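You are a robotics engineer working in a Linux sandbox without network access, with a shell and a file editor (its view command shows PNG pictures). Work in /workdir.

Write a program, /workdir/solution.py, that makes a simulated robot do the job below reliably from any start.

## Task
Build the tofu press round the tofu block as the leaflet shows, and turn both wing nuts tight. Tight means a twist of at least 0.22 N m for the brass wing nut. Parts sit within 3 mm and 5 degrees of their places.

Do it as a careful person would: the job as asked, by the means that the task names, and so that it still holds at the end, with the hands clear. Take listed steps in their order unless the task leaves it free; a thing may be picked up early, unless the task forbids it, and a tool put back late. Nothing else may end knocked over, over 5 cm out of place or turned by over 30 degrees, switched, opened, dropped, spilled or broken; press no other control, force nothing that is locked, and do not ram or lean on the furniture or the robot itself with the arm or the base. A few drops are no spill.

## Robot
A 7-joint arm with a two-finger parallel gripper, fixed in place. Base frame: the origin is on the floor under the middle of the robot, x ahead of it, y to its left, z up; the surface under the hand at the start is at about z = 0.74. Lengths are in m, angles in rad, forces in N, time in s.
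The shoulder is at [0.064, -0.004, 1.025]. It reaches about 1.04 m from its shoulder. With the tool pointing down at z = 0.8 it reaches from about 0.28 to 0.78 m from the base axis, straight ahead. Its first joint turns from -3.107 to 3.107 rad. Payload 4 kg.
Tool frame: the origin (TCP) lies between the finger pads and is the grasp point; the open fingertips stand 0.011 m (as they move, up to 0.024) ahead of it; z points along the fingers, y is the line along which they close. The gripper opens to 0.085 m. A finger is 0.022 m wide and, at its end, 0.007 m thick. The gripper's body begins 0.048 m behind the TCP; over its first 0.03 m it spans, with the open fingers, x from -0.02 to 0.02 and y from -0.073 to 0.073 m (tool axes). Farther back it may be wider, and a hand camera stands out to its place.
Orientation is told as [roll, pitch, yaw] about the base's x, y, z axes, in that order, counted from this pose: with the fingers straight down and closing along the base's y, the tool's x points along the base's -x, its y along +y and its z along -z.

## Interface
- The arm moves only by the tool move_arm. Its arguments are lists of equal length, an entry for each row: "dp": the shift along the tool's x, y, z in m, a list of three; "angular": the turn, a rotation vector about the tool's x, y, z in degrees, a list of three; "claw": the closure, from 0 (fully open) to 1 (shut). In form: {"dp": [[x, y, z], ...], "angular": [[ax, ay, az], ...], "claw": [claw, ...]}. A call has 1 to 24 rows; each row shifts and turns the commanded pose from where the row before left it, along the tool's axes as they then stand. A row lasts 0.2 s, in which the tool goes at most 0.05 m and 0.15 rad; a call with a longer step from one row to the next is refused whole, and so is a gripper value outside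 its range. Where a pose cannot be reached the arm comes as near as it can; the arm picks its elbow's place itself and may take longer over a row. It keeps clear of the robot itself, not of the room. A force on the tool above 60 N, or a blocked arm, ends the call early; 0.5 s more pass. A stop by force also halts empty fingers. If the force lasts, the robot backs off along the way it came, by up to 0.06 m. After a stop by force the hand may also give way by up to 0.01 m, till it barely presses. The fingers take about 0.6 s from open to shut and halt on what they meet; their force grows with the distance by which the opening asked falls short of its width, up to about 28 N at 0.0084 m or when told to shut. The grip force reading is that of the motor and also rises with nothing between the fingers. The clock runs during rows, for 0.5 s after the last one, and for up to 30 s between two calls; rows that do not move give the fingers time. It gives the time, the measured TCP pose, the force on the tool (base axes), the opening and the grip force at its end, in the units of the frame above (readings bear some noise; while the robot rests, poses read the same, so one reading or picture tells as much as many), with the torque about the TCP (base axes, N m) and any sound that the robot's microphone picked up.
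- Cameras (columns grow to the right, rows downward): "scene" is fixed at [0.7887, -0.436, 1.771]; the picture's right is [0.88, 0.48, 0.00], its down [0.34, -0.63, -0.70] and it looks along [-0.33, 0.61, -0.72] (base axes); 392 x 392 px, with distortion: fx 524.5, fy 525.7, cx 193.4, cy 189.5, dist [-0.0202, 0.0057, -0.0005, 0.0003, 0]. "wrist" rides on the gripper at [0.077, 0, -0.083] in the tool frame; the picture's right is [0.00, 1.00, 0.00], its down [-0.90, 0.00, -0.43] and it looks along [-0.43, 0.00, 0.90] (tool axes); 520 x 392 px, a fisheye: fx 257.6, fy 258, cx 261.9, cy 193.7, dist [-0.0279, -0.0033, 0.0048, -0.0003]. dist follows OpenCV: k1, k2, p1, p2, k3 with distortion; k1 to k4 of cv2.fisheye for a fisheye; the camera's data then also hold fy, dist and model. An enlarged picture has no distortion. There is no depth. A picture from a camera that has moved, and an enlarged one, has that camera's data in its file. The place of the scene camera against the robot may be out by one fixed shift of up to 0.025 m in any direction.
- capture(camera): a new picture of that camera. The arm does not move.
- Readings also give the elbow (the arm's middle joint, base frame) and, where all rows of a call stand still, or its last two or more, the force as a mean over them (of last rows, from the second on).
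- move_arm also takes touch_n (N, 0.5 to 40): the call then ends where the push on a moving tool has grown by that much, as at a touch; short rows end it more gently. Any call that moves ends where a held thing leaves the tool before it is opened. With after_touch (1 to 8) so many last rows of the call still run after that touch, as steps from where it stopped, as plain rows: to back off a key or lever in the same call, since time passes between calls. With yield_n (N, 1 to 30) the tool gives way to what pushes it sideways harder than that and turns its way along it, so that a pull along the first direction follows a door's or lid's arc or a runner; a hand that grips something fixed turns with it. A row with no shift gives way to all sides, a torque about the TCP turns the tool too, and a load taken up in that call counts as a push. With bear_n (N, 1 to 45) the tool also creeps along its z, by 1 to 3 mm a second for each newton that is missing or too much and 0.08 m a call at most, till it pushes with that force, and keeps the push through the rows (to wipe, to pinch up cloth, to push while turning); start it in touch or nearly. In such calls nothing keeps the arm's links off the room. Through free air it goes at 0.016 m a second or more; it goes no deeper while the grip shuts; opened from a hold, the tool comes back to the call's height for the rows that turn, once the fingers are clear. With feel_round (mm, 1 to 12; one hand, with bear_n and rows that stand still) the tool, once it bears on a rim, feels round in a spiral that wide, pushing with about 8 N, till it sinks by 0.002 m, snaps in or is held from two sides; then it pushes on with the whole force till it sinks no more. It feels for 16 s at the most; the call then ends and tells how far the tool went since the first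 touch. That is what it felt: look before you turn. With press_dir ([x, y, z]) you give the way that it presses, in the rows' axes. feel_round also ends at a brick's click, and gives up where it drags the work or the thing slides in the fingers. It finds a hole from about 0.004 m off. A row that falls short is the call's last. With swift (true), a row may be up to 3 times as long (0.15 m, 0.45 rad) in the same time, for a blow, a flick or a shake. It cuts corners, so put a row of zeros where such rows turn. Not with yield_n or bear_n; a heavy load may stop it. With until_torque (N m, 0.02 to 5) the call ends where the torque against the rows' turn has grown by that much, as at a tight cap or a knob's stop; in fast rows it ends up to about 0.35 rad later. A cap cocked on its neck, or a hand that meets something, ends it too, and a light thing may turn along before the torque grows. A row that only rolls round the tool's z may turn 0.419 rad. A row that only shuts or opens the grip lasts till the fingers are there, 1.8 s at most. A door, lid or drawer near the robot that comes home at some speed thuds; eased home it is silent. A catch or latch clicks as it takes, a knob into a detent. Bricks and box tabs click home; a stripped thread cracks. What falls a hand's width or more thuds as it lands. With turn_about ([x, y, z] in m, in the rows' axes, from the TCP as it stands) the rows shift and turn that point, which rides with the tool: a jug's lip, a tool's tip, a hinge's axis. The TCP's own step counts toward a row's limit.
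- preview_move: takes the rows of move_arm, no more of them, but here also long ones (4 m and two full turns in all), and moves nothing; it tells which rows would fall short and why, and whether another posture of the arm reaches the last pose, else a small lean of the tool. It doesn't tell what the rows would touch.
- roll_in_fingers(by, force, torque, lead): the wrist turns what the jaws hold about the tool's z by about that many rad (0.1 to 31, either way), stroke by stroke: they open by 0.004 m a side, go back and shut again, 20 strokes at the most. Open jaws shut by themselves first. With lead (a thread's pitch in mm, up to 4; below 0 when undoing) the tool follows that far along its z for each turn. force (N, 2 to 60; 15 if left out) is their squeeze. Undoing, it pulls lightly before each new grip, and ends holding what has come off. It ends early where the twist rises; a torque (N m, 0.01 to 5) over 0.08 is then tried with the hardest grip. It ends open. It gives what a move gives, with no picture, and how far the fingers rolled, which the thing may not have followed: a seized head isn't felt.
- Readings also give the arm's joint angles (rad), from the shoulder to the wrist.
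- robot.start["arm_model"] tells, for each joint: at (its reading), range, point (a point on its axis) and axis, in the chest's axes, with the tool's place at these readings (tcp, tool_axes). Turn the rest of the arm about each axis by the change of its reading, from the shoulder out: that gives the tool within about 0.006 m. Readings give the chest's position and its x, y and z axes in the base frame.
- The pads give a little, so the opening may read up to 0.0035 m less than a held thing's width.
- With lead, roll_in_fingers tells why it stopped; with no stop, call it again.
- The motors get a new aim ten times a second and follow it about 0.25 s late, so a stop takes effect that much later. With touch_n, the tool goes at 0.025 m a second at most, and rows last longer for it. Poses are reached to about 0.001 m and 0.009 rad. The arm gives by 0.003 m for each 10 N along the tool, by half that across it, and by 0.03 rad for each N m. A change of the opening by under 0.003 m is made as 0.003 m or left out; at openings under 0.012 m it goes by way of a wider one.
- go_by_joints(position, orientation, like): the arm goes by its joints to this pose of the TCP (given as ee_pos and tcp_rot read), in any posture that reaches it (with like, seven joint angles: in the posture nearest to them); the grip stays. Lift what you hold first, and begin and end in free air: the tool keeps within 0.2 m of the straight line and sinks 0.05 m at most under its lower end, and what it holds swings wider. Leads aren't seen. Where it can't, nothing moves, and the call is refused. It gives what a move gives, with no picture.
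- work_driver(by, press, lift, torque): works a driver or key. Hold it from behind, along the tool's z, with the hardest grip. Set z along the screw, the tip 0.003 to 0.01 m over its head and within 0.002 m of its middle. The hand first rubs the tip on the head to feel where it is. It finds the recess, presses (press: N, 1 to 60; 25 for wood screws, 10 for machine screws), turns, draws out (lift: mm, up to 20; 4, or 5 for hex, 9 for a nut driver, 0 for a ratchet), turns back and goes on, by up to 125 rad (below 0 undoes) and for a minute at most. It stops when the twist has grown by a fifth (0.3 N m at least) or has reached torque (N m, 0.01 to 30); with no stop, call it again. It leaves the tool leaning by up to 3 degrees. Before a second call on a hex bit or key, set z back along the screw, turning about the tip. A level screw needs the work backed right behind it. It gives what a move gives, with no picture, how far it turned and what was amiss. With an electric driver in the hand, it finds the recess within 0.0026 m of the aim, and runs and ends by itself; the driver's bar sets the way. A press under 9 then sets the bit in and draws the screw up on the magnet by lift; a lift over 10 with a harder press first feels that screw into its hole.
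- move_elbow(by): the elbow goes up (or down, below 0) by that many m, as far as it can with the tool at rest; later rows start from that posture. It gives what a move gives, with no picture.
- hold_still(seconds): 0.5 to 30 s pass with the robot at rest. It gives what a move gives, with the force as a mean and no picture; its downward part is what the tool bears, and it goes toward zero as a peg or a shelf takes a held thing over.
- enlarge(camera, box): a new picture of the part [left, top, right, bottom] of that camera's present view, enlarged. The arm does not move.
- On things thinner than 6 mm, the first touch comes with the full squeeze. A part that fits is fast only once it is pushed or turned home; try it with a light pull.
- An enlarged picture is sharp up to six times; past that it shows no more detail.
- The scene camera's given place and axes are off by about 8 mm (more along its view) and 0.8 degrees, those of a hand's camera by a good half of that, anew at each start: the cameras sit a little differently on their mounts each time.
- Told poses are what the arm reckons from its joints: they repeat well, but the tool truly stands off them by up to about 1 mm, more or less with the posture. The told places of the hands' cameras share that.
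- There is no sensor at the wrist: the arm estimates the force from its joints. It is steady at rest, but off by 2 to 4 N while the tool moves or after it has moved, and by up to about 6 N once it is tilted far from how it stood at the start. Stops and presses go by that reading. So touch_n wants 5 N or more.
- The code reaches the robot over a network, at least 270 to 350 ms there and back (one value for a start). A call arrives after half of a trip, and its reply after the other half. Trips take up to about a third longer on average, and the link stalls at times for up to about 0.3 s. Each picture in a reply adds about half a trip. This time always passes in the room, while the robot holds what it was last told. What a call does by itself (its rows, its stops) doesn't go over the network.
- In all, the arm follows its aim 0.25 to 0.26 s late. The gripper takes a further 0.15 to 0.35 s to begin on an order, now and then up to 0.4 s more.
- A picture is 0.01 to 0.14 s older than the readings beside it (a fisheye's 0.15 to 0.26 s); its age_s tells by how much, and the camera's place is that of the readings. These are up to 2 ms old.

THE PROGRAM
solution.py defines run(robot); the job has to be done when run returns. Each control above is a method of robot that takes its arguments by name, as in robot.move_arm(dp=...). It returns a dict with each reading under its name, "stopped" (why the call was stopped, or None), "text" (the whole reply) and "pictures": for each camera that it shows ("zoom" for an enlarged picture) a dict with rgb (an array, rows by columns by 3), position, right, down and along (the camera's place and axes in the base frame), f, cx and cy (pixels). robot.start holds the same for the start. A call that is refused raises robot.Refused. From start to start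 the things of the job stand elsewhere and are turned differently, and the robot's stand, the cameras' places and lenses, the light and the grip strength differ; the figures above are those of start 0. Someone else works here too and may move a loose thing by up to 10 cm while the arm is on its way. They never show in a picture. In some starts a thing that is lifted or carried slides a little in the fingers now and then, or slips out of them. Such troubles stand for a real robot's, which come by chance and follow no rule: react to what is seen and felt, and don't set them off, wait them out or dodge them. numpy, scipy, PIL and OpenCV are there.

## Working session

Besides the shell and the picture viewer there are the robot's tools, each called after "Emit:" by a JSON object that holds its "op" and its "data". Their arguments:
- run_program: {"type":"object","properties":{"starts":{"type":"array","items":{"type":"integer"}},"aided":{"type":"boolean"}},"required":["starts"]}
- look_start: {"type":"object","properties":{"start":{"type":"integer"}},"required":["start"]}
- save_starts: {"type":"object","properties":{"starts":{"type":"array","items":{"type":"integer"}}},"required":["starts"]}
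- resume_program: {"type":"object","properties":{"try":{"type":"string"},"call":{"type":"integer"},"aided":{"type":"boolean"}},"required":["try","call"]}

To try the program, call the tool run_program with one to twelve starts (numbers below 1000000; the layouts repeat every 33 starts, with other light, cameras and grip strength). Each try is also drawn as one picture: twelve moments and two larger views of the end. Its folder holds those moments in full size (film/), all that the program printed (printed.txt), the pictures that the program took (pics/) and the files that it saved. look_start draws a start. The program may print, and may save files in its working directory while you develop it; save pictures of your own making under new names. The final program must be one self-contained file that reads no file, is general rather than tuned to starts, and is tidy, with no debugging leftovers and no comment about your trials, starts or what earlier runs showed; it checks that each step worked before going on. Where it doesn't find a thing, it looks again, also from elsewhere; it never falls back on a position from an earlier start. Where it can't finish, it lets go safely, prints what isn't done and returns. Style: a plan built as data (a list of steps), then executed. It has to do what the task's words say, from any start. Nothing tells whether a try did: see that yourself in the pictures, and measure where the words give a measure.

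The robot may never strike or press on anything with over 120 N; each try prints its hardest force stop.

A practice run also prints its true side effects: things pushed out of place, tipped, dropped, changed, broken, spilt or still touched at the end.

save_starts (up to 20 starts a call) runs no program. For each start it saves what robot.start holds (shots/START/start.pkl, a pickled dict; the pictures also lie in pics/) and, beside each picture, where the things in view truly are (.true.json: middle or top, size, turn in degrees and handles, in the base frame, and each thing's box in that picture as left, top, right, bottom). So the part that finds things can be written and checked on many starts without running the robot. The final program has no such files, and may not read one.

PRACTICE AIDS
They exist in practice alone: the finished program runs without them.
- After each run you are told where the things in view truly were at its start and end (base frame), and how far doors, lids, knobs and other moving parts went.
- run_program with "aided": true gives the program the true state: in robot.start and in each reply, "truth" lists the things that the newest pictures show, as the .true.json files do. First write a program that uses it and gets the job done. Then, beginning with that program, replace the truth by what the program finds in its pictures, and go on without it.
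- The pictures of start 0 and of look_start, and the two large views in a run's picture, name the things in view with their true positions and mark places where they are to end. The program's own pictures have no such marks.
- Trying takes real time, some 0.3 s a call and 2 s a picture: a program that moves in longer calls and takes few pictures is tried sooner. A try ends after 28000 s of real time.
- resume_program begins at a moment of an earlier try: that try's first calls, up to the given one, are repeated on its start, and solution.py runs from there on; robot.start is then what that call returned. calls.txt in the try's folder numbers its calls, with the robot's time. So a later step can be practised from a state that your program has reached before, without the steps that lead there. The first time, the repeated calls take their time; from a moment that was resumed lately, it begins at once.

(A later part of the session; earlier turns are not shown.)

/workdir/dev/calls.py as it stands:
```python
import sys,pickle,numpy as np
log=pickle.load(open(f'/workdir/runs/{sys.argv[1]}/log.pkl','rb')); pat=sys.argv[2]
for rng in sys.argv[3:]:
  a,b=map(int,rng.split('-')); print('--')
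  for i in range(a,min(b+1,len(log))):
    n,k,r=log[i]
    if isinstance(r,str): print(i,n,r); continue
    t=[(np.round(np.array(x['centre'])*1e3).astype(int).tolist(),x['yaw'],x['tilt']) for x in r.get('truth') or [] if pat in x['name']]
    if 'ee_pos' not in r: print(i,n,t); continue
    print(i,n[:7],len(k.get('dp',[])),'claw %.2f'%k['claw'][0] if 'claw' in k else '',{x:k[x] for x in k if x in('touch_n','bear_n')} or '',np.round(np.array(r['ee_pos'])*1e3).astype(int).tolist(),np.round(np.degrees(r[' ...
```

View /workdir/out/dent.png

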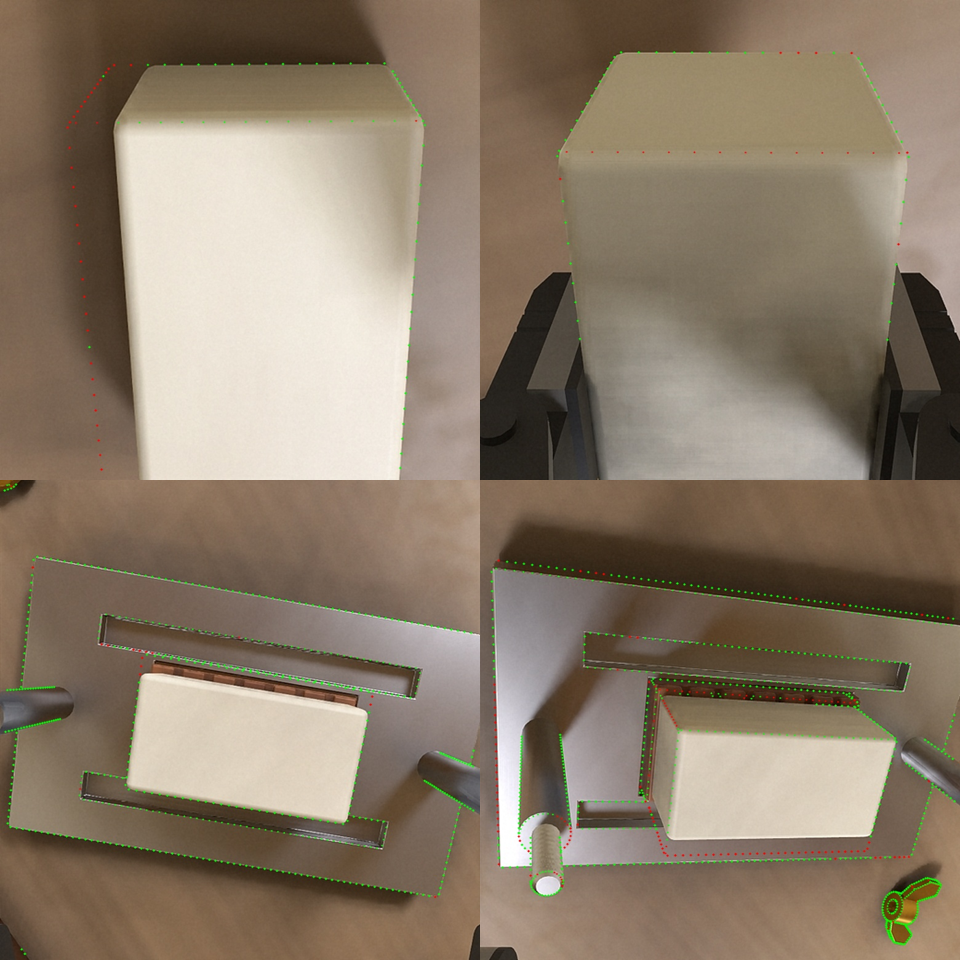

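```bash
cd /workdir && grep -n "STEP\|TROUBLE\| move \|  grip\|found tofu\|cand tofu\|review" runs/060_start990/note.txt | cut -c1-170 | sed -n 18,75p; python3 dev/calls.py 060_start990 "tofu block" 111-114 152-157 200-201 | cut -c1-230
```

```text
114:    cand tofu False 0.73 0.33 [466.08, 245.26, 772.08, 84.02, -37.68, -37.63]
115:    cand tofu True 1.48 0.95 [446.34, 239.17, 744.32, -0.29, -0.52, 131.97]
116:    cand tofu True 1.45 0.95 [446.08, 238.98, 784.32, -164.05, 73.08, -0.36]
117:    cand tofu True 0.94 0.5 [427.31, 224.11, 776.12, 44.28, 104.8, 91.13]
118:    cand tofu True 0.95 0.54 [458.71, 250.68, 768.1, 61.25, -27.61, -42.22]
119:  found tofu 1.52 1.2 [446.2, 239.06, 744.52, -0.11, -0.2, 132.0]
124:  review #10
125:STEP fitting the tofu 140
126: move tofu True 0.15 9.0 [446.21, 239.07, 744.44, -0.13, -0.23, 131.98] [297.81, 409.4, 771.53, 0.03, -0.09, -76.95] [-0.0, 0.0, 27.51, 0.0, 180.0, 0.0]
129:  grip tofu 46.8 None [0.77, 0.9, 4.21]
130:TROUBLE the tofu slipped out of the fingers 155
133:    cand tofu False 1.17 0.66 [444.94, 237.15, 744.63, -0.04, 0.1, -48.15]
134:    cand tofu False 0.91 0.47 [434.57, 228.08, 771.02, 43.16, 99.39, 99.37]
135:    cand tofu False 0.91 0.48 [463.53, 255.66, 770.62, 84.58, -36.56, -36.22]
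136:    cand tofu False 1.17 0.66 [444.94, 237.15, 744.63, -0.04, 0.1, -48.15]
137:    cand tofu True 1.13 0.66 [444.87, 237.13, 744.57, -0.12, 0.26, -48.11]
138:    cand tofu True 1.15 0.72 [447.43, 239.62, 784.19, 164.32, -73.28, 0.74]
139:    cand tofu True 0.98 0.55 [459.57, 251.14, 769.47, -37.26, -82.68, 109.52]
140:    cand tofu True 1.03 0.6 [428.1, 223.58, 774.29, -89.16, 38.0, -39.23]
141:  found tofu 1.17 1.2 [444.94, 237.15, 744.63, -0.04, 0.1, -48.15]
145:  review #12
148:    cand tofu False 1.43 0.91 [446.75, 237.6, 745.82, -0.24, -0.09, 131.68]
149:    cand tofu False 0.98 0.49 [578.07, 606.43, 771.18, 0.02, -0.02, 137.06]
150:    cand tofu False 0.95 0.52 [576.6, 580.94, 808.01, -36.23, 84.69, 36.23]
151:    cand tofu False 0.88 0.52 [595.77, 583.26, 815.64, -94.5, 48.8, 94.32]
152:    cand tofu True 0.96 0.5 [561.66, 612.99, 787.17, -58.03, -14.64, 115.01]
153:    cand tofu True 0.8 0.41 [461.63, 729.15, 766.0, 28.66, -21.97, -44.54]
154:    cand tofu True 0.89 0.43 [548.33, 623.91, 792.82, 49.54, 41.77, -22.37]
155:    cand tofu True 0.97 0.49 [561.91, 603.45, 801.2, 54.69, 66.06, -12.22]
160:    cand tofu False 1.17 0.66 [444.97, 237.11, 744.62, -0.09, 0.13, -48.15]
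161:    cand tofu False 1.0 0.58 [434.73, 228.31, 771.01, 43.89, 98.58, 98.74]
162:    cand tofu False 1.05 0.61 [459.5, 249.28, 770.54, 83.58, -37.58, -37.76]
163:    cand tofu False 1.17 0.66 [444.97, 237.11, 744.62, -0.09, 0.13, -48.15]
164:    cand tofu True 1.13 0.67 [444.93, 237.13, 744.54, 0.3, 0.09, 131.84]
165:    cand tofu True 1.12 0.67 [445.11, 237.11, 784.54, 164.27, -73.41, -0.38]
166:    cand tofu True 1.0 0.58 [430.55, 226.28, 780.07, 49.2, 113.77, 83.91]
167:    cand tofu True 0.94 0.54 [459.04, 250.8, 771.01, -35.29, -78.67, 111.67]
168:  found tofu 1.17 1.2 [444.97, 237.11, 744.62, -0.09, 0.13, -48.15]
172:  review #13
173:STEP finding all parts 234
176:    cand tofu False 1.45 0.92 [446.05, 238.58, 746.03, -0.02, 0.06, -48.3]
177:    cand tofu False 0.66 0.32 [622.81, 595.05, 850.44, -97.95, 45.17, 97.82]
178:    cand tofu False 1.01 0.57 [437.33, 248.48, 745.46, 0.02, -0.04, -48.18]
179:    cand tofu False 0.96 0.57 [568.6, 615.05, 771.19, 0.02, 0.01, -41.3]
180:    cand tofu True 1.12 0.49 [440.71, 698.13, 773.43, -58.18, 16.45, -50.13]
181:    cand tofu True 1.01 0.47 [562.52, 605.17, 797.75, -137.75, 55.14, -20.67]
182:    cand tofu True 1.16 0.58 [501.17, 694.01, 762.64, -12.59, -40.73, 132.86]
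183:    cand tofu True 0.89 0.51 [491.15, 674.25, 795.41, 58.35, -69.58, 133.82]
187:    cand tofu False 1.16 0.65 [445.01, 237.19, 744.69, -0.07, 0.05, 131.85]
188:    cand tofu False 1.0 0.57 [464.63, 254.93, 771.39, 84.31, -37.86, -37.48]
189:    cand tofu False 1.06 0.63 [429.62, 222.78, 770.97, 44.52, 99.38, 97.83]
190:    cand tofu False 0.7 0.33 [431.74, 251.9, 744.7, -0.03, 0.01, -48.14]
191:    cand tofu True 1.18 0.7 [447.73, 239.34, 744.33, -0.19, -0.65, -48.15]
192:    cand tofu True 1.16 0.7 [447.38, 239.64, 784.33, 73.16, 163.76, -0.29]
193:    cand tofu True 0.99 0.56 [430.7, 226.48, 778.69, -99.89, 42.96, -36.31]
194:    cand tofu True 0.96 0.56 [458.92, 250.87, 771.16, -35.3, -78.68, 111.65]
195:  found tofu 1.18 1.2 [447.73, 239.34, 744.33, -0.19, -0.65, -48.15]
199:  review #14
--
111 move_ar 1 claw 0.47  [446, 239, 773] [0, 0, 132] op 0.0468 gf 3.8 F [0.0, 0.2, 1.2]   [([446, 240, 765], -48.0, 0)]
112 hold_st 0   [446, 239, 773] [0, 0, 132] op 0.0468 gf 3.5 F [0.4, 0.5, 1.8]   [([446, 240, 765], -48.0, 0)]
113 move_ar 8 claw 0.47  [446, 239, 829] [-1, 0, 132] op 0.0468 gf 0.1 F [-3.1, 1.9, -1.3] stopped in row 8: the held thing left the tool; the commande  [([446, 240, 765], -48.0, 0)]
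114 move_ar 1 claw 0.18  [446, 239, 829] [0, 0, 132] op 0.0703 gf 0.1 F [-3.2, 1.9, -1.2]   [([446, 240, 765], -48.0, 0)]
--
152 move_ar 1 claw 0.47  [446, 240, 772] [0, 0, 132] op 0.0468 gf 3.4 F [0.4, 0.8, 4.1]   [([446, 240, 765], -48.0, 0)]
153 hold_st 0   [446, 240, 772] [0, 0, 132] op 0.0468 gf 3.8 F [0.9, 1.0, 4.5]   [([446, 240, 765], -48.0, 0)]
154 move_ar 8 claw 0.47  [446, 239, 828] [0, 0, 132] op 0.0456 gf 0.0 F [-0.7, 1.1, 0.4] stopped in row 8: the held thing left the tool; the commande  [([447, 239, 765], -48.0, 0)]
155 move_ar 1 claw 0.18  [446, 239, 828] [0, 0, 132] op 0.0703 gf 0.1 F [-0.7, 1.1, 0.4]   [([447, 239, 765], -48.0, 0)]
156 move_ar 8 claw 0.18  [445, 240, 888] [0, 0, 132] op 0.0703 gf 0.1 F [-2.2, 2.2, 1.2]   [([447, 239, 765], -48.0, 0)]
157 move_ar 3 claw 0.18  [445, 239, 912] [0, 0, 132] op 0.0703 gf 0.1 F [-0.9, 0.0, 1.9]   [([447, 239, 765], -48.0, 0)]
--
200 move_ar 3 claw 0.00  [159, 459, 1160] [0, 20, -12] op 0.0852 gf 0.1 F [-0.1, 2.7, 0.2]   [([447, 239, 765], -48.0, 0)]
201 capture [([447, 239, 765], -48.0, 0)]
```

```bash
cd /workdir && sed -n 100,175p src/a_geom.py; sed -n 205,216p src/a_geom.py; grep -n "tofu_block\|TOFU\b" src/*.py; sed -n 150,299p src/c_find.py; sed -n 128,148p src/a_kinds.py
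```

```text
class Prism:
    """A convex outline drawn out along one axis; a round one shows no edges along its side."""

    def __init__(self, outline, low, high, axis=2, smooth=False):
        outline = np.array(outline, float) * MM
        across = np.eye(3)[[k for k in range(3) if k != axis]]
        along = np.eye(3)[axis]
        ring = outline @ across
        following = np.roll(ring, -1, axis=0)
        sides = unit(np.cross(following - ring, along))
        sides *= np.sign(((ring - ring.mean(0)) * sides).sum(1))[:, None]
        low, high = along * low * MM, along * high * MM
        self.normals = np.vstack([sides, along, -along])
        self.offsets = np.r_[(sides * ring).sum(1), high @ along, -low @ along]
        self.corners = np.vstack([ring + low, ring + high])
        self.edges = []
        for i in range(len(ring)):
            self.edges += [(ring[i] + high, following[i] + high, sides[i], along, False),
                           (ring[i] + low, following[i] + low, sides[i], -along, False),
                           (ring[i] + low, ring[i] + high, sides[i], sides[i - 1], smooth)]

    def distance(self, points):
        """A lower bound of the distance from the surface, below zero inside."""
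        return (points @ self.normals.T - self.offsets).max(-1)

    def hides(self, eye, points, grown=0.0):
        room = self.offsets + grown - self.normals @ eye
        rate = (points - eye) @ self.normals.T
        reach = room / np.where(abs(rate) < 1e-12, 1e-12, rate)
        enter = np.where(rate < 0, reach, 0).max(1)
        leave = np.where(rate >= 0, reach, 1).min(1)
        return np.maximum(enter, 0) < np.minimum(leave, 1)

    def tops(self, T, spots, grown):
        """The height of its top over each spot when it stands at T; zero beside it."""
        normals = self.normals @ T[:3, :3].T
        room = self.offsets + grown + normals @ T[:3, 3] - spots @ normals[:, :2].T
        heights = room / np.where(abs(normals[:, 2]) < 1e-9, 1e-9, normals[:, 2])
        upward = normals[:, 2] > -1e-9
        top = heights[..., upward].min(-1)
        return np.where(top > heights[..., ~upward].max(-1), top, 0)

    def skin(self, spacing):
        """Points spread over its surface."""
        low, high = self.corners.min(0), self.corners.max(0)
        axes = [np.linspace(a, b, int((b - a) / spacing) + 2) for a, b in zip(low, high)]
        grid = np.stack(np.meshgrid(*axes), -1).reshape(-1, 3)
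        edges = [np.linspace(a, b, int(norm(b - a) / spacing) + 2) for a, b, *_ in self.edges]
        return np.vstack([grid[abs(self.distance(grid) + 0.2 * spacing) < 0.21 * spacing]] + edges)


def box(x0, x1, y0, y1, z0, z1):
    return Prism([(x0, y0), (x1, y0), (x1, y1), (x0, y1)], z0, z1)


def circle(x, y, radius, count=32):
    angles = np.arange(count) * 2 * np.pi / count
    return np.c_[x + radius * np.cos(angles), y + radius * np.sin(angles)]


def rod(x, radius, z0, z1):
    return Prism(circle(x, 0, radius), z0, z1, smooth=True)


class Shape:
    """A union of prisms, given in mm, with points sampled along its outer edges.

    The origin is in the middle of the underside. `holes` are (x, radius, z) of the rims of bores,
    `lines` are the x of lines across the top, and `bevel` is the radius of the rounded edges.
    """

    def __init__(self, prisms, holes=(), lines=(), spacing=3.0, bevel=0.5):
        self.prisms, self.spacing, self.bevel = prisms, spacing * MM, bevel * MM
        corners = np.vstack([p.corners for p in prisms])
        self.low, self.high = corners.min(0), corners.max(0)
        self.middle, self.size = (self.low + self.high) / 2, self.high - self.low
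        return np.any([p.hides(eye, points, grown) for p in self.prisms], axis=0)


def mirrored(make):
    return [make(-1), make(1)]


def tofu_block(width):
    return Shape([box(-44, 44, -width / 2, width / 2, 0, 40)], bevel=2.0)


def notched_board(half, notch, solid, prongs):
src/a_geom.py:212:def tofu_block(width):
src/a_geom.py:236:TOFU = tofu_block(52)
src/a_kinds.py:109:TOFU_BLOCK = Kind("tofu", TOFU, "white", 1, grips_from_above(52, 7),
src/g_hands.py:55:            part.shape = tofu_block(arm.opening / MM)
        raise Trouble("the table cannot be made out")
    return ConvexHull(spots[(sizes > 0.1 * sizes.max())[patches]][:, :2]).equations


class Search:
    """Guesses many poses for a thing, rests them on what is known, and improves the best of them."""

    def __init__(self, kind, overheads, things, random, habit):
        self.kind, self.overheads, self.random, self.habit = kind, overheads, random, habit
        self.known = [t for t in things if t.pose is not None and not t.held]
        self.relief = Relief(self.known if kind.grips else [], 0)
        self.relief.heights = ndimage.minimum_filter(self.relief.heights, 3)
        if any(t.kind is kind.stand and t.pose is None for t in things):
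            self.relief.heights = np.maximum(self.relief.heights, TABLE_Z + kind.stand.shape.prisms[0].corners[-1, 2])
        shape = kind.shape
        core = random.uniform(shape.low, shape.high, (3000, 3))
        self.core = core[shape.distance(core) < -MM][:40]
        self.marks = random.choice(len(shape.points), 150, replace=False, p=shape.lengths / shape.lengths.sum())
        self.grain = np.clip(norm(shape.size) / 30, 3 * MM, 7 * MM)

    def focus(self, blur):
        self.maps = [o.evidence(self.kind, self.known, blur) for o in self.overheads]

    def rested(self, poses):
        points = spread(poses, self.kind.shape.points[self.marks])
        poses[:, 2, 3] += (self.relief.under(points) - points[..., 2]).max(1)
        return poses

    def scores(self, poses, count=150):
        shape, marks = self.kind.shape, self.marks[:count]
        points, core = spread(poses, shape.points[marks]), spread(poses, self.core[:count // 3])
        tangents = spread(poses, shape.tangents[marks]) - poses[:, None, :3, 3]
        sums = np.zeros((4, len(poses)))
        for overhead, maps in zip(self.overheads, self.maps):
            colour = overhead.pick(maps, core)
            rows = colour[..., 0].any(1)
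            eyes = np.einsum("ni,nij->nj", overhead.eye - poses[rows, :3, 3], poses[rows, :3, :3])
            a, b = (eyes @ n[marks].T - (n * shape.points)[marks].sum(1) for n in (shape.first, shape.second))
            edge, away = overhead.pick(maps, points[rows]), points[rows] - overhead.eye
            x, y = np.moveaxis(tangents[rows, :, :2] - away[..., :2] * tangents[rows, :, 2:] / away[..., 2:], -1, 0)
            outline, crease = edge[..., 0] * (a * b < 0), edge[..., 0] * ((a > 0) & (b > 0) & ~shape.smooth[marks])
            agreement = (edge[..., 2] * (x * x - y * y) + edge[..., 3] * 2 * x * y) / (x * x + y * y + 0.05)
            sums[:2] += colour[..., 1].mean(1), colour[..., 0].mean(1)
            sums[2:, rows] += ((outline + CREASE * crease) * agreement).mean(1), outline.mean(1)
        usual = poses[:, 2, :3] @ self.kind.rests[0][2, :3] > 0.98
        return 0.6 * sums[0] / (sums[1] + 0.3) + sums[2] / (sums[3] + 0.15) + self.habit * usual

    def guesses(self, spots, count, tumbled):
        """Poses that cover places where the thing's material is seen from several sides."""
        rise = self.random.uniform(0, min(self.kind.shape.size[2], 0.04), len(spots))
        seeds = np.c_[spots[:, :2], self.relief.under(spots) + rise]
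        seen, colour = sum(o.pick(maps, seeds)[:, :2] for o, maps in zip(self.overheads, self.maps)).T
        chance = (colour / (seen + 0.5)).astype(float) ** 4 * (seeds[:, 2] < TABLE_Z + 0.17) + 1e-12
        seeds = seeds[self.random.choice(len(seeds), count, p=chance / chance.sum())]
        poses = np.array(self.kind.rests)[self.random.integers(len(self.kind.rests), size=count)]
        if tumbled:
            poses[:, :3, :3] = Rotation.from_quat(self.random.normal(size=(count, 4))).as_matrix()
        poses = self.turned(poses, self.random.uniform(-np.pi, np.pi, (count, 1)) * [0, 0, 1])
        anchors = self.core[self.random.integers(len(self.core), size=count)]
        poses[:, :3, 3] = seeds - np.einsum("nij,nj->ni", poses[:, :3, :3], anchors)
        return self.rested(poses)

    def turned(self, poses, turns):
        """The poses, each turned about the thing's middle."""
        moved = poses.copy()
        moved[:, :3, :3] = Rotation.from_rotvec(turns).as_matrix() @ poses[:, :3, :3]
        moved[:, :3, 3] += (poses - moved)[:, :3, :3] @ self.kind.shape.middle
        return moved

    def fittest(self, poses, scores, count, crowding):
        """The best poses, though not too many that are alike."""
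        order = np.argsort(-scores)[:5 * count]
        x, z = poses[order, :3, 0], poses[order, :3, 2]
        traits = np.c_[spread(poses[order], self.kind.shape.middle[None])[:, 0] / (3 * self.grain),
                       1.5 * z, 2 * (x[:, :, None] * x[:, None]).reshape(-1, 9)]
        rivals = np.tril(cdist(traits, traits) < 1, -1).sum(1)
        return poses[order[np.argsort(crowding * np.sqrt(rivals) - scores[order])[:count]]]

    def best(self, spots, tumbled):
        """A few different poses that fit well."""
        self.focus(self.grain)
        poses = self.guesses(spots, 12000 if tumbled else 5000, tumbled)
        scores = np.concatenate([self.scores(part, 60) for part in np.array_split(poses, 6)])
        for keep, stride in ((250, 1.5), (80, 0.8), (30, 0.4), (15, 0.2)):
            poses = self.fittest(poses, scores, keep, 0.06)
            self.focus(min(stride, 1) * self.grain)
            scores, broods = self.scores(poses), 600 // keep
            for _ in range(8 if tumbled else 4):
                steps = self.random.normal(size=(keep * broods, 5)) * self.random.random((keep * broods, 5))
                steps *= 2 * stride * self.grain
                turns = steps[:, 2:] * [2 * tumbled, 2 * tumbled, 1] * 3 / norm(self.kind.shape.size)
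                young = self.turned(np.repeat(poses, broods, axis=0), turns)
                young[:, :2, 3] += steps[:, :2]
                fitness = self.scores(self.rested(young)).reshape(keep, broods)
                better = fitness.max(1) > scores
                poses[better] = young.reshape(keep, broods, 4, 4)[better, fitness.argmax(1)[better]]
                scores = np.maximum(scores, fitness.max(1))
        return self.fittest(poses, scores, 4, 1)


def locate(thing, overheads, things, spots, random, tumbled=False, hints=()):
    """Gives a thing the pose that fits the views best; tells the share of its outline found there."""
    thing.pose = None
    search, views = Search(thing.kind, overheads, things, random, 0.02 if tumbled else 0.1), [o.view for o in overheads]
    guesses = [(T, bool(thing.kind.grips)) for T in hints] + [(T, False) for T in search.best(spots, False)]
    if tumbled and thing.kind.grips:
        guesses += [(T, True) for T in search.best(spots, True)]
    results = []
    for thing.pose, free in guesses:
        play = sigmas(3, 3, 3, 5, 5, 5) if free else in_plane(thing.pose[2, :3], 3, 0.5, 3, 0.3)
        share = fit(views, {thing: play}, things, reaches=(4, 3, 2, 1.2, 0.8))[thing][0]
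        results.append((share + search.scores(thing.pose[None])[0] - 0.04 * free, thing.pose))
        note("    cand", thing.name, free, results[-1][0], share, tw(thing.pose))
    merit, thing.pose = max(results, key=lambda result: result[0])
    if thing.kind.reversible and thing.pose[2, 2] < 0:
        nudge(thing, np.r_[0, 0, 0, np.pi, 0, 0])
    return merit


def calibrate(views, thing, things):
    """Finds the camera's error from views of one thing from several sides."""
    camera, guess, sightings = views[0].camera, thing.pose, []
    for view in views:
        thing.pose = guess
        if view.sees(apply(guess, thing.shape.points)).mean() < 0.8:
            continue
        sweep([view], thing, things, [sigmas(14, 0, 0, 0, 0, 0), sigmas(0, 14, 0, 0, 0, 0), sigmas(0, 0, 0, 0, 0, 3)])
        share = fit([view], {thing: sigmas(5, 5, 5, 0.5, 0.5, 2)}, things, reaches=(5, 4, 3, 2, 1.2, 0.8))[thing][0]
        note("  sighting", share, tw(inv(guess) @ thing.pose))
        if share > 0.4:
            sightings.append((view.tool @ camera.mount, inv(view.eye) @ thing.pose))
    if len(sightings) < 4:
        raise Trouble(f"the {thing.name} cannot be made out")

    def poses(x):
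        return pose(x[:3], x[3:6]), on_table(*guess[:2, 3] + x[6:8], heading(guess) + x[8])

    def misses(x):
        error, place = poses(x)
        corners = thing.shape.corners[::2]
        gaps = [apply(eye @ error @ seen, corners) - apply(place, corners) for eye, seen in sightings]
        return np.r_[np.ravel(gaps) / MM, x[:6] / CAMERA_PLAY]

    camera.error, thing.pose = poses(least_squares(misses, np.zeros(9), loss="soft_l1", x_scale=MM).x)
    note("  coarse", tw(camera.error))
    for reaches in ((3, 2, 1.5, 1), (2, 1.2, 0.8, 0.6, 0.5)):
        share = fit(views, {thing: sigmas(2, 2, 0.1, 0.03, 0.03, 1)}, things, CAMERA_PLAY, reaches)[thing][0]
    note("  fine", tw(camera.error), share)
    if share < FOUND:
        raise Trouble("the hand camera's error cannot be measured")
         WING_NUT, BOARD_RACK, TOFU_DISH)


@dataclass(frozen=True, eq=False)
class Seat:
    """A part's place in the bed's frame; it starts to go in `entry` above that, one end first if `snug`."""
    name: str
    kind: Kind
    place: np.ndarray
    entry: float
    snug: bool = False

    @property
    def places(self):
        return [self.place @ turn(z=angle * DEG) for angle in range(0, 360, 30 if self.kind is WING_NUT else 180)]

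    @property
    def slack(self):
        return sigmas(2, 2, 11, 8, 8, 180) if self.kind is WING_NUT else sigmas(2.2, 2.2, 2.2, 3.5, 3.5, 3.5)
```

```bash
cd /workdir && sed -n 84,251p src/b_vision.py; cat dev/state.py; ls runs/060_start7/st | sort -n | head -30 | tr '\n' ' '; ls runs/060_start990/st | sort -n | tr '\n' ' '
```

```text
            seen[seen] = ~solid.hides(apply(back, eye), apply(back, points[seen]), grown)
        return seen


class Edges:
    """The visible edge points of a thing in a view, and the contrast across each of them."""
    STEP = 0.5

    def __init__(self, view, thing, things, reach):
        shape, T, eye = thing.shape, view.world(thing), view.eye
        sight = unit(apply(inv(T), eye[:3, 3]) - shape.points)
        a, b = (shape.first * sight).sum(1), (shape.second * sight).sum(1)
        outline = a * b < 0
        corner = unit(shape.first + shape.second)
        grazing = unit(np.cross(shape.tangents, sight))
        grazing *= np.sign((grazing * corner).sum(1))[:, None]
        bevel = np.where(shape.smooth, 0, shape.bevel)[:, None]
        local = shape.points + bevel * (np.where(outline[:, None], grazing, corner) - np.sqrt(2) * corner)
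        keep = np.where(shape.smooth, outline, np.maximum(a, b) > 0.02)
        keep &= abs((shape.tangents * sight).sum(1)) < 0.97
        keep[keep] = view.sees(apply(T, shape.points[keep] + 0.15 * MM * corner[keep]), things)
        self.view, self.thing, self.count = view, thing, int(keep.sum())
        if not self.count:
            return
        local, self.outline, self.lengths = local[keep], outline[keep], shape.lengths[keep]
        points = apply(T, local)
        self.at = view.pixels(points)
        slope = np.stack([(view.pixels(points + 1e-5 * axis) - self.at) / 1e-5 for axis in np.eye(3)], -1)
        along = unit(np.einsum("nij,nj->ni", slope, shape.tangents[keep] @ T[:3, :3].T))
        self.across = np.c_[-along[:, 1], along[:, 0]]
        push = np.einsum("ni,nij->nj", self.across, slope)
        self.scale = norm(push)
        own, seen = push @ T[:3, :3], push @ eye[:3, :3]
        self.by_thing = np.c_[own, np.cross(local - shape.middle, own)]
        self.by_bloom = np.sign((own * grazing[keep]).sum(1)) * self.outline
        self.by_camera = -np.c_[seen, np.cross(apply(inv(eye), points), seen)]
        span = int(np.clip(reach * np.median(self.scale), 3, 70) / self.STEP)
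        self.offsets = np.arange(-span, span + 1) * self.STEP
        steps = np.arange(-span - 2, span + 3) * self.STEP
        width = np.clip(self.lengths * self.scale / 2, 1, 5)[:, None, None, None]
        grid = (self.at[:, None, None] + steps[None, :, None, None] * self.across[:, None, None]
                + np.linspace(-1, 1, 5)[None, None, :, None] * width * along[:, None, None])
        profile = view.sample(view.tone, grid).mean(2)
        self.contrast = norm(profile[:, 4:] - profile[:, :-4])

    def peaks(self, reach):
        """For each point the offset in pixels of the likeliest edge nearby, and its contrast."""
        c = self.contrast
        near = np.exp(-0.5 * (self.offsets[1:-1] / np.maximum(reach * self.scale, 1.5)[:, None] / 0.6) ** 2)
        crest = (c[:, 1:-1] >= c[:, :-2]) & (c[:, 1:-1] > c[:, 2:])
        rows, best = np.arange(len(c)), np.argmax(crest * np.sqrt(c[:, 1:-1]) * near, axis=1) + 1
        left, top, right = c[rows, best - 1], c[rows, best], c[rows, best + 1]
        fine = np.clip(0.5 * (left - right) / np.minimum(left - 2 * top + right, -1e-6), -0.5, 0.5)
        return self.offsets[best] + fine * self.STEP, top * crest[rows, best - 1]

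    def support(self, moves):
        """How much contrast lies under the edges after each of these small moves of the thing."""
        strength = self.contrast / (self.contrast + 6)
        strength = (strength - strength.mean(1, keepdims=True)) * self.lengths[:, None]
        index = np.rint((moves @ self.by_thing.T - self.offsets[0]) / self.STEP).astype(int)
        return strength[np.arange(self.count), np.clip(index, 0, len(self.offsets) - 1)].sum(1)


def nudge(thing, move):
    """Moves a thing by a small twist about its middle, in its own axes."""
    middle = pose(thing.shape.middle)
    thing.pose = thing.pose @ middle @ pose(move[:3], move[3:]) @ inv(middle)


def visible_edges(views, thing, things, reach):
    edges = [Edges(view, thing, things, reach) for view in views]
    return [e for e in edges if e.count]


def sweep(views, thing, things, directions):
    """Tries a grid of moves along the given twists (each at full range) and takes the best."""
    directions = np.array(directions, float)
    reach = norm(directions[:, :3]).max() + norm(directions[:, 3:]).max() * norm(thing.shape.size) / 3
    edges = visible_edges(views, thing, things, 1.3 * reach)
    if not edges:
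        return
    steps = np.linspace(-1, 1, 17)
    moves = np.array(list(itertools.product(steps, repeat=len(directions)))) @ directions
    for e in edges:
        blur = reach / 16 * np.median(e.scale) / e.STEP
        e.contrast = ndimage.maximum_filter1d(e.contrast, 2 * int(blur / 2) + 1, axis=1)
    nudge(thing, moves[np.argmax(sum(e.support(moves) for e in edges))])


def fit(views, free, things, camera_sigma=None, reaches=WIDE_REACH[1:]):
    """Refines poses so that the things' edges lie on those in the pictures.

    `free` maps each thing to how far it may be off, as six sigmas in its own axes. With
    `camera_sigma` the camera's error is refined too. Returns, for each thing, the share of its
    visible outline that was found and the length of that outline.
    """
    own = [np.r_[sigma, BLOOM] for sigma in free.values()]
    sigmas = np.concatenate(own + ([camera_sigma] if camera_sigma is not None else []))
    moved = np.zeros(len(sigmas))
    for reach in np.array(reaches) * MM:
        rows, misses, weights, noises, found = [], [], [], [], {}
        for k, thing in enumerate(free):
            hit = total = 0.0
            for e in visible_edges(views, thing, things, 1.5 * reach):
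                miss, contrast = e.peaks(reach)
                noise = np.hypot(0.3, 0.12 * MM * e.scale)
                row = np.zeros((e.count, len(sigmas)))
                row[:, 7 * k:7 * k + 7] = np.c_[e.by_thing, e.by_bloom]
                if camera_sigma is not None:
                    row[:, -6:] = e.by_camera
                miss = miss - e.by_bloom * moved[7 * k + 6]
                trust = contrast ** 2 / (contrast ** 2 + 16) * np.where(e.outline, 1, CREASE)
                rows.append(row)
                misses.append(miss)
                weights.append(trust * e.lengths / (15 * MM) / noise ** 2)
                noises.append(np.maximum(1.5 * noise, 0.3 * reach * e.scale))
                hit += e.lengths[e.outline & (contrast > 2) & (abs(miss) < 3 * noise)].sum()
                total += e.lengths[e.outline].sum()
            found[thing] = (hit / max(total, 1e-9), total)
        if not rows:
            break
        rows, misses, weights, noises = map(np.concatenate, (rows, misses, weights, noises))
        step = np.zeros(len(sigmas))
        for _ in range(8):
            w = weights / (1 + ((misses - rows @ step) / noises) ** 2) ** 2
            step = np.linalg.solve(rows.T @ (rows * w[:, None]) + np.diag(sigmas ** -2.0),
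                                   rows.T @ (w * misses) - moved / sigmas ** 2)
        moved += step
        for k, thing in enumerate(free):
            nudge(thing, step[7 * k:7 * k + 6])
        if camera_sigma is not None:
            views[0].camera.error = views[0].camera.error @ pose(step[-6:-3], step[-3:])
    fit.bloom = moved[6::7]
    return found


def sigmas(x, y, z, roll, pitch, yaw):
    """Six uncertainties, given in mm and degrees."""
    return np.r_[np.array([x, y, z]) * MM, np.array([roll, pitch, yaw]) * DEG]


def in_plane(normal, sliding, leaving, spinning, tipping):
    """Uncertainties (mm, degrees) of a thing that can slide and spin on a plane with this normal."""
    along = abs(normal) > 0.7
    return sigmas(*np.where(along, leaving, sliding), *np.where(along, spinning, tipping))


def track(views, thing, things, otherwise=None, inertia=0.0):
    """Follows a thing that may have slid on the table or between the pads; tells how well it fits.

    `otherwise` is another pose that it may have; `inertia` is a bonus for its having stayed put.
    """
    first, normal, second = thing.pose[:3, :3] if thing.held else thing.pose[[0, 2, 1], :3]
    before, sigma, zero = thing.pose, in_plane(normal, 4, 0.3, 5, 0.3), np.zeros(3)
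    results = []
    for play, bonus in ((np.minimum(sigma, sigmas(*[0.12] * 6)), inertia), (sigma, 0)):
        thing.pose = before
        results.append((fit(views, {thing: play}, things)[thing][0] + bonus, thing.pose))
    for distance, angle in ((6 * MM, 7 * DEG), (13 * MM, 14 * DEG), (22 * MM, 14 * DEG)):
        thing.pose = before
        sweep(views, thing, things, [np.r_[first * distance, zero], np.r_[second * distance, zero],
                                     np.r_[zero, normal * angle]])
        results.append((fit(views, {thing: sigma}, things)[thing][0] - 4 * distance, thing.pose))
    thing.pose = before if otherwise is None else otherwise
    share = fit(views, {thing: sigmas(2, 2, 2, 5, 5, 5)}, things, reaches=WIDE_REACH)[thing][0]
    results.append((share - 0.12 * (otherwise is None), thing.pose))
    share, thing.pose = max(results, key=lambda result: result[0])
    return share

_B=[]; _init=Builder.__init__
def _binit(s,*a): _init(s,*a); _B.append(s)
Builder.__init__=_binit
_note=note
def dump_state(b,n):
    _os.makedirs('st',exist_ok=True)
    __import__("pickle").dump(dict(things=[(t.pose,t.seat and t.seat.name,t.tight) for t in b.things],error=b.camera.error,rim=b.rim,tint=b.tint,spots=b.spots.astype('f4'),claw=b.arm.claw,start=b._start if hasattr(b,'_start') else b.robot.start),open(f'st/{n}.pkl','wb'))
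def note(*a):
    _note(*a)
    if a[0]=='STEP' and _B and _B[-1].rim is not None and not _B[-1].load: dump_state(_B[-1],a[2]-1+globals().get('CALL',0))
def restore(robot,path):
    st=_pk.load(open(path,'rb')); now=robot.start; robot.start=st['start']
    b=Builder(robot,[step.seat for step in PLAN if isinstance(step,Fit)]); b._start=robot.start; robot.start=now
    b.camera.error,b.rim,b.tint,b.spots,b.arm.claw,b.surveys=st['error'],st['rim'],st['tint'],st['spots'].astype(float),st['claw'],1
    for t,(T,s,tight) in zip(b.things,st['things']): t.pose,t.seat,t.tight=T,next((x for x in b.seats if x.name==s),None),tight
    b.arm.rest(); b.arm.aim=b.arm.tool
    return b

_LOOKS=[]
def _hook(cls,name):
    f=getattr(cls,name)
    def g(s,*a,**k):
        rec=dict(name=name,first=len(s.robot.log),error=s.camera.error,tint=s.tint,before=[(t.pose,t.held,t.seat and t.seat.name,t.shape.size[1]) for t in s.things],
                 thing=s.things.index(a[0]) if a and isinstance(a[0],Thing) else None,otherwise=a[1] if name=='measure' and len(a)>1 else None,spot=a[0] if name=='review' else None,opening=s.arm.opening)
        try: return f(s,*a,**k)
        finally:
            rec.update(last=len(s.robot.log),after=[t.pose for t in s.things]); _LOOKS.append(rec)
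            __import__('pickle').dump(_LOOKS,open('looks.pkl','wb'))
    setattr(cls,name,g)
_hook(Handler,'measure'); _hook(Builder,'look_at_bed'); _hook(Lookout,'review')
48.pkl 83.pkl 154.pkl 227.pkl 280.pkl 329.pkl 378.pkl 428.pkl 478.pkl 552.pkl 588.pkl 640.pkl 670.pkl 700.pkl 730.pkl 763.pkl 816.pkl 863.pkl 921.pkl 954.pkl 1016.pkl 1114.pkl 1236.pkl 1358.pkl 1476.pkl 1598.pkl 1720.pkl 1842.pkl 1964.pkl 2084.pkl 47.pkl 98.pkl 139.pkl 233.pkl 311.pkl 
```

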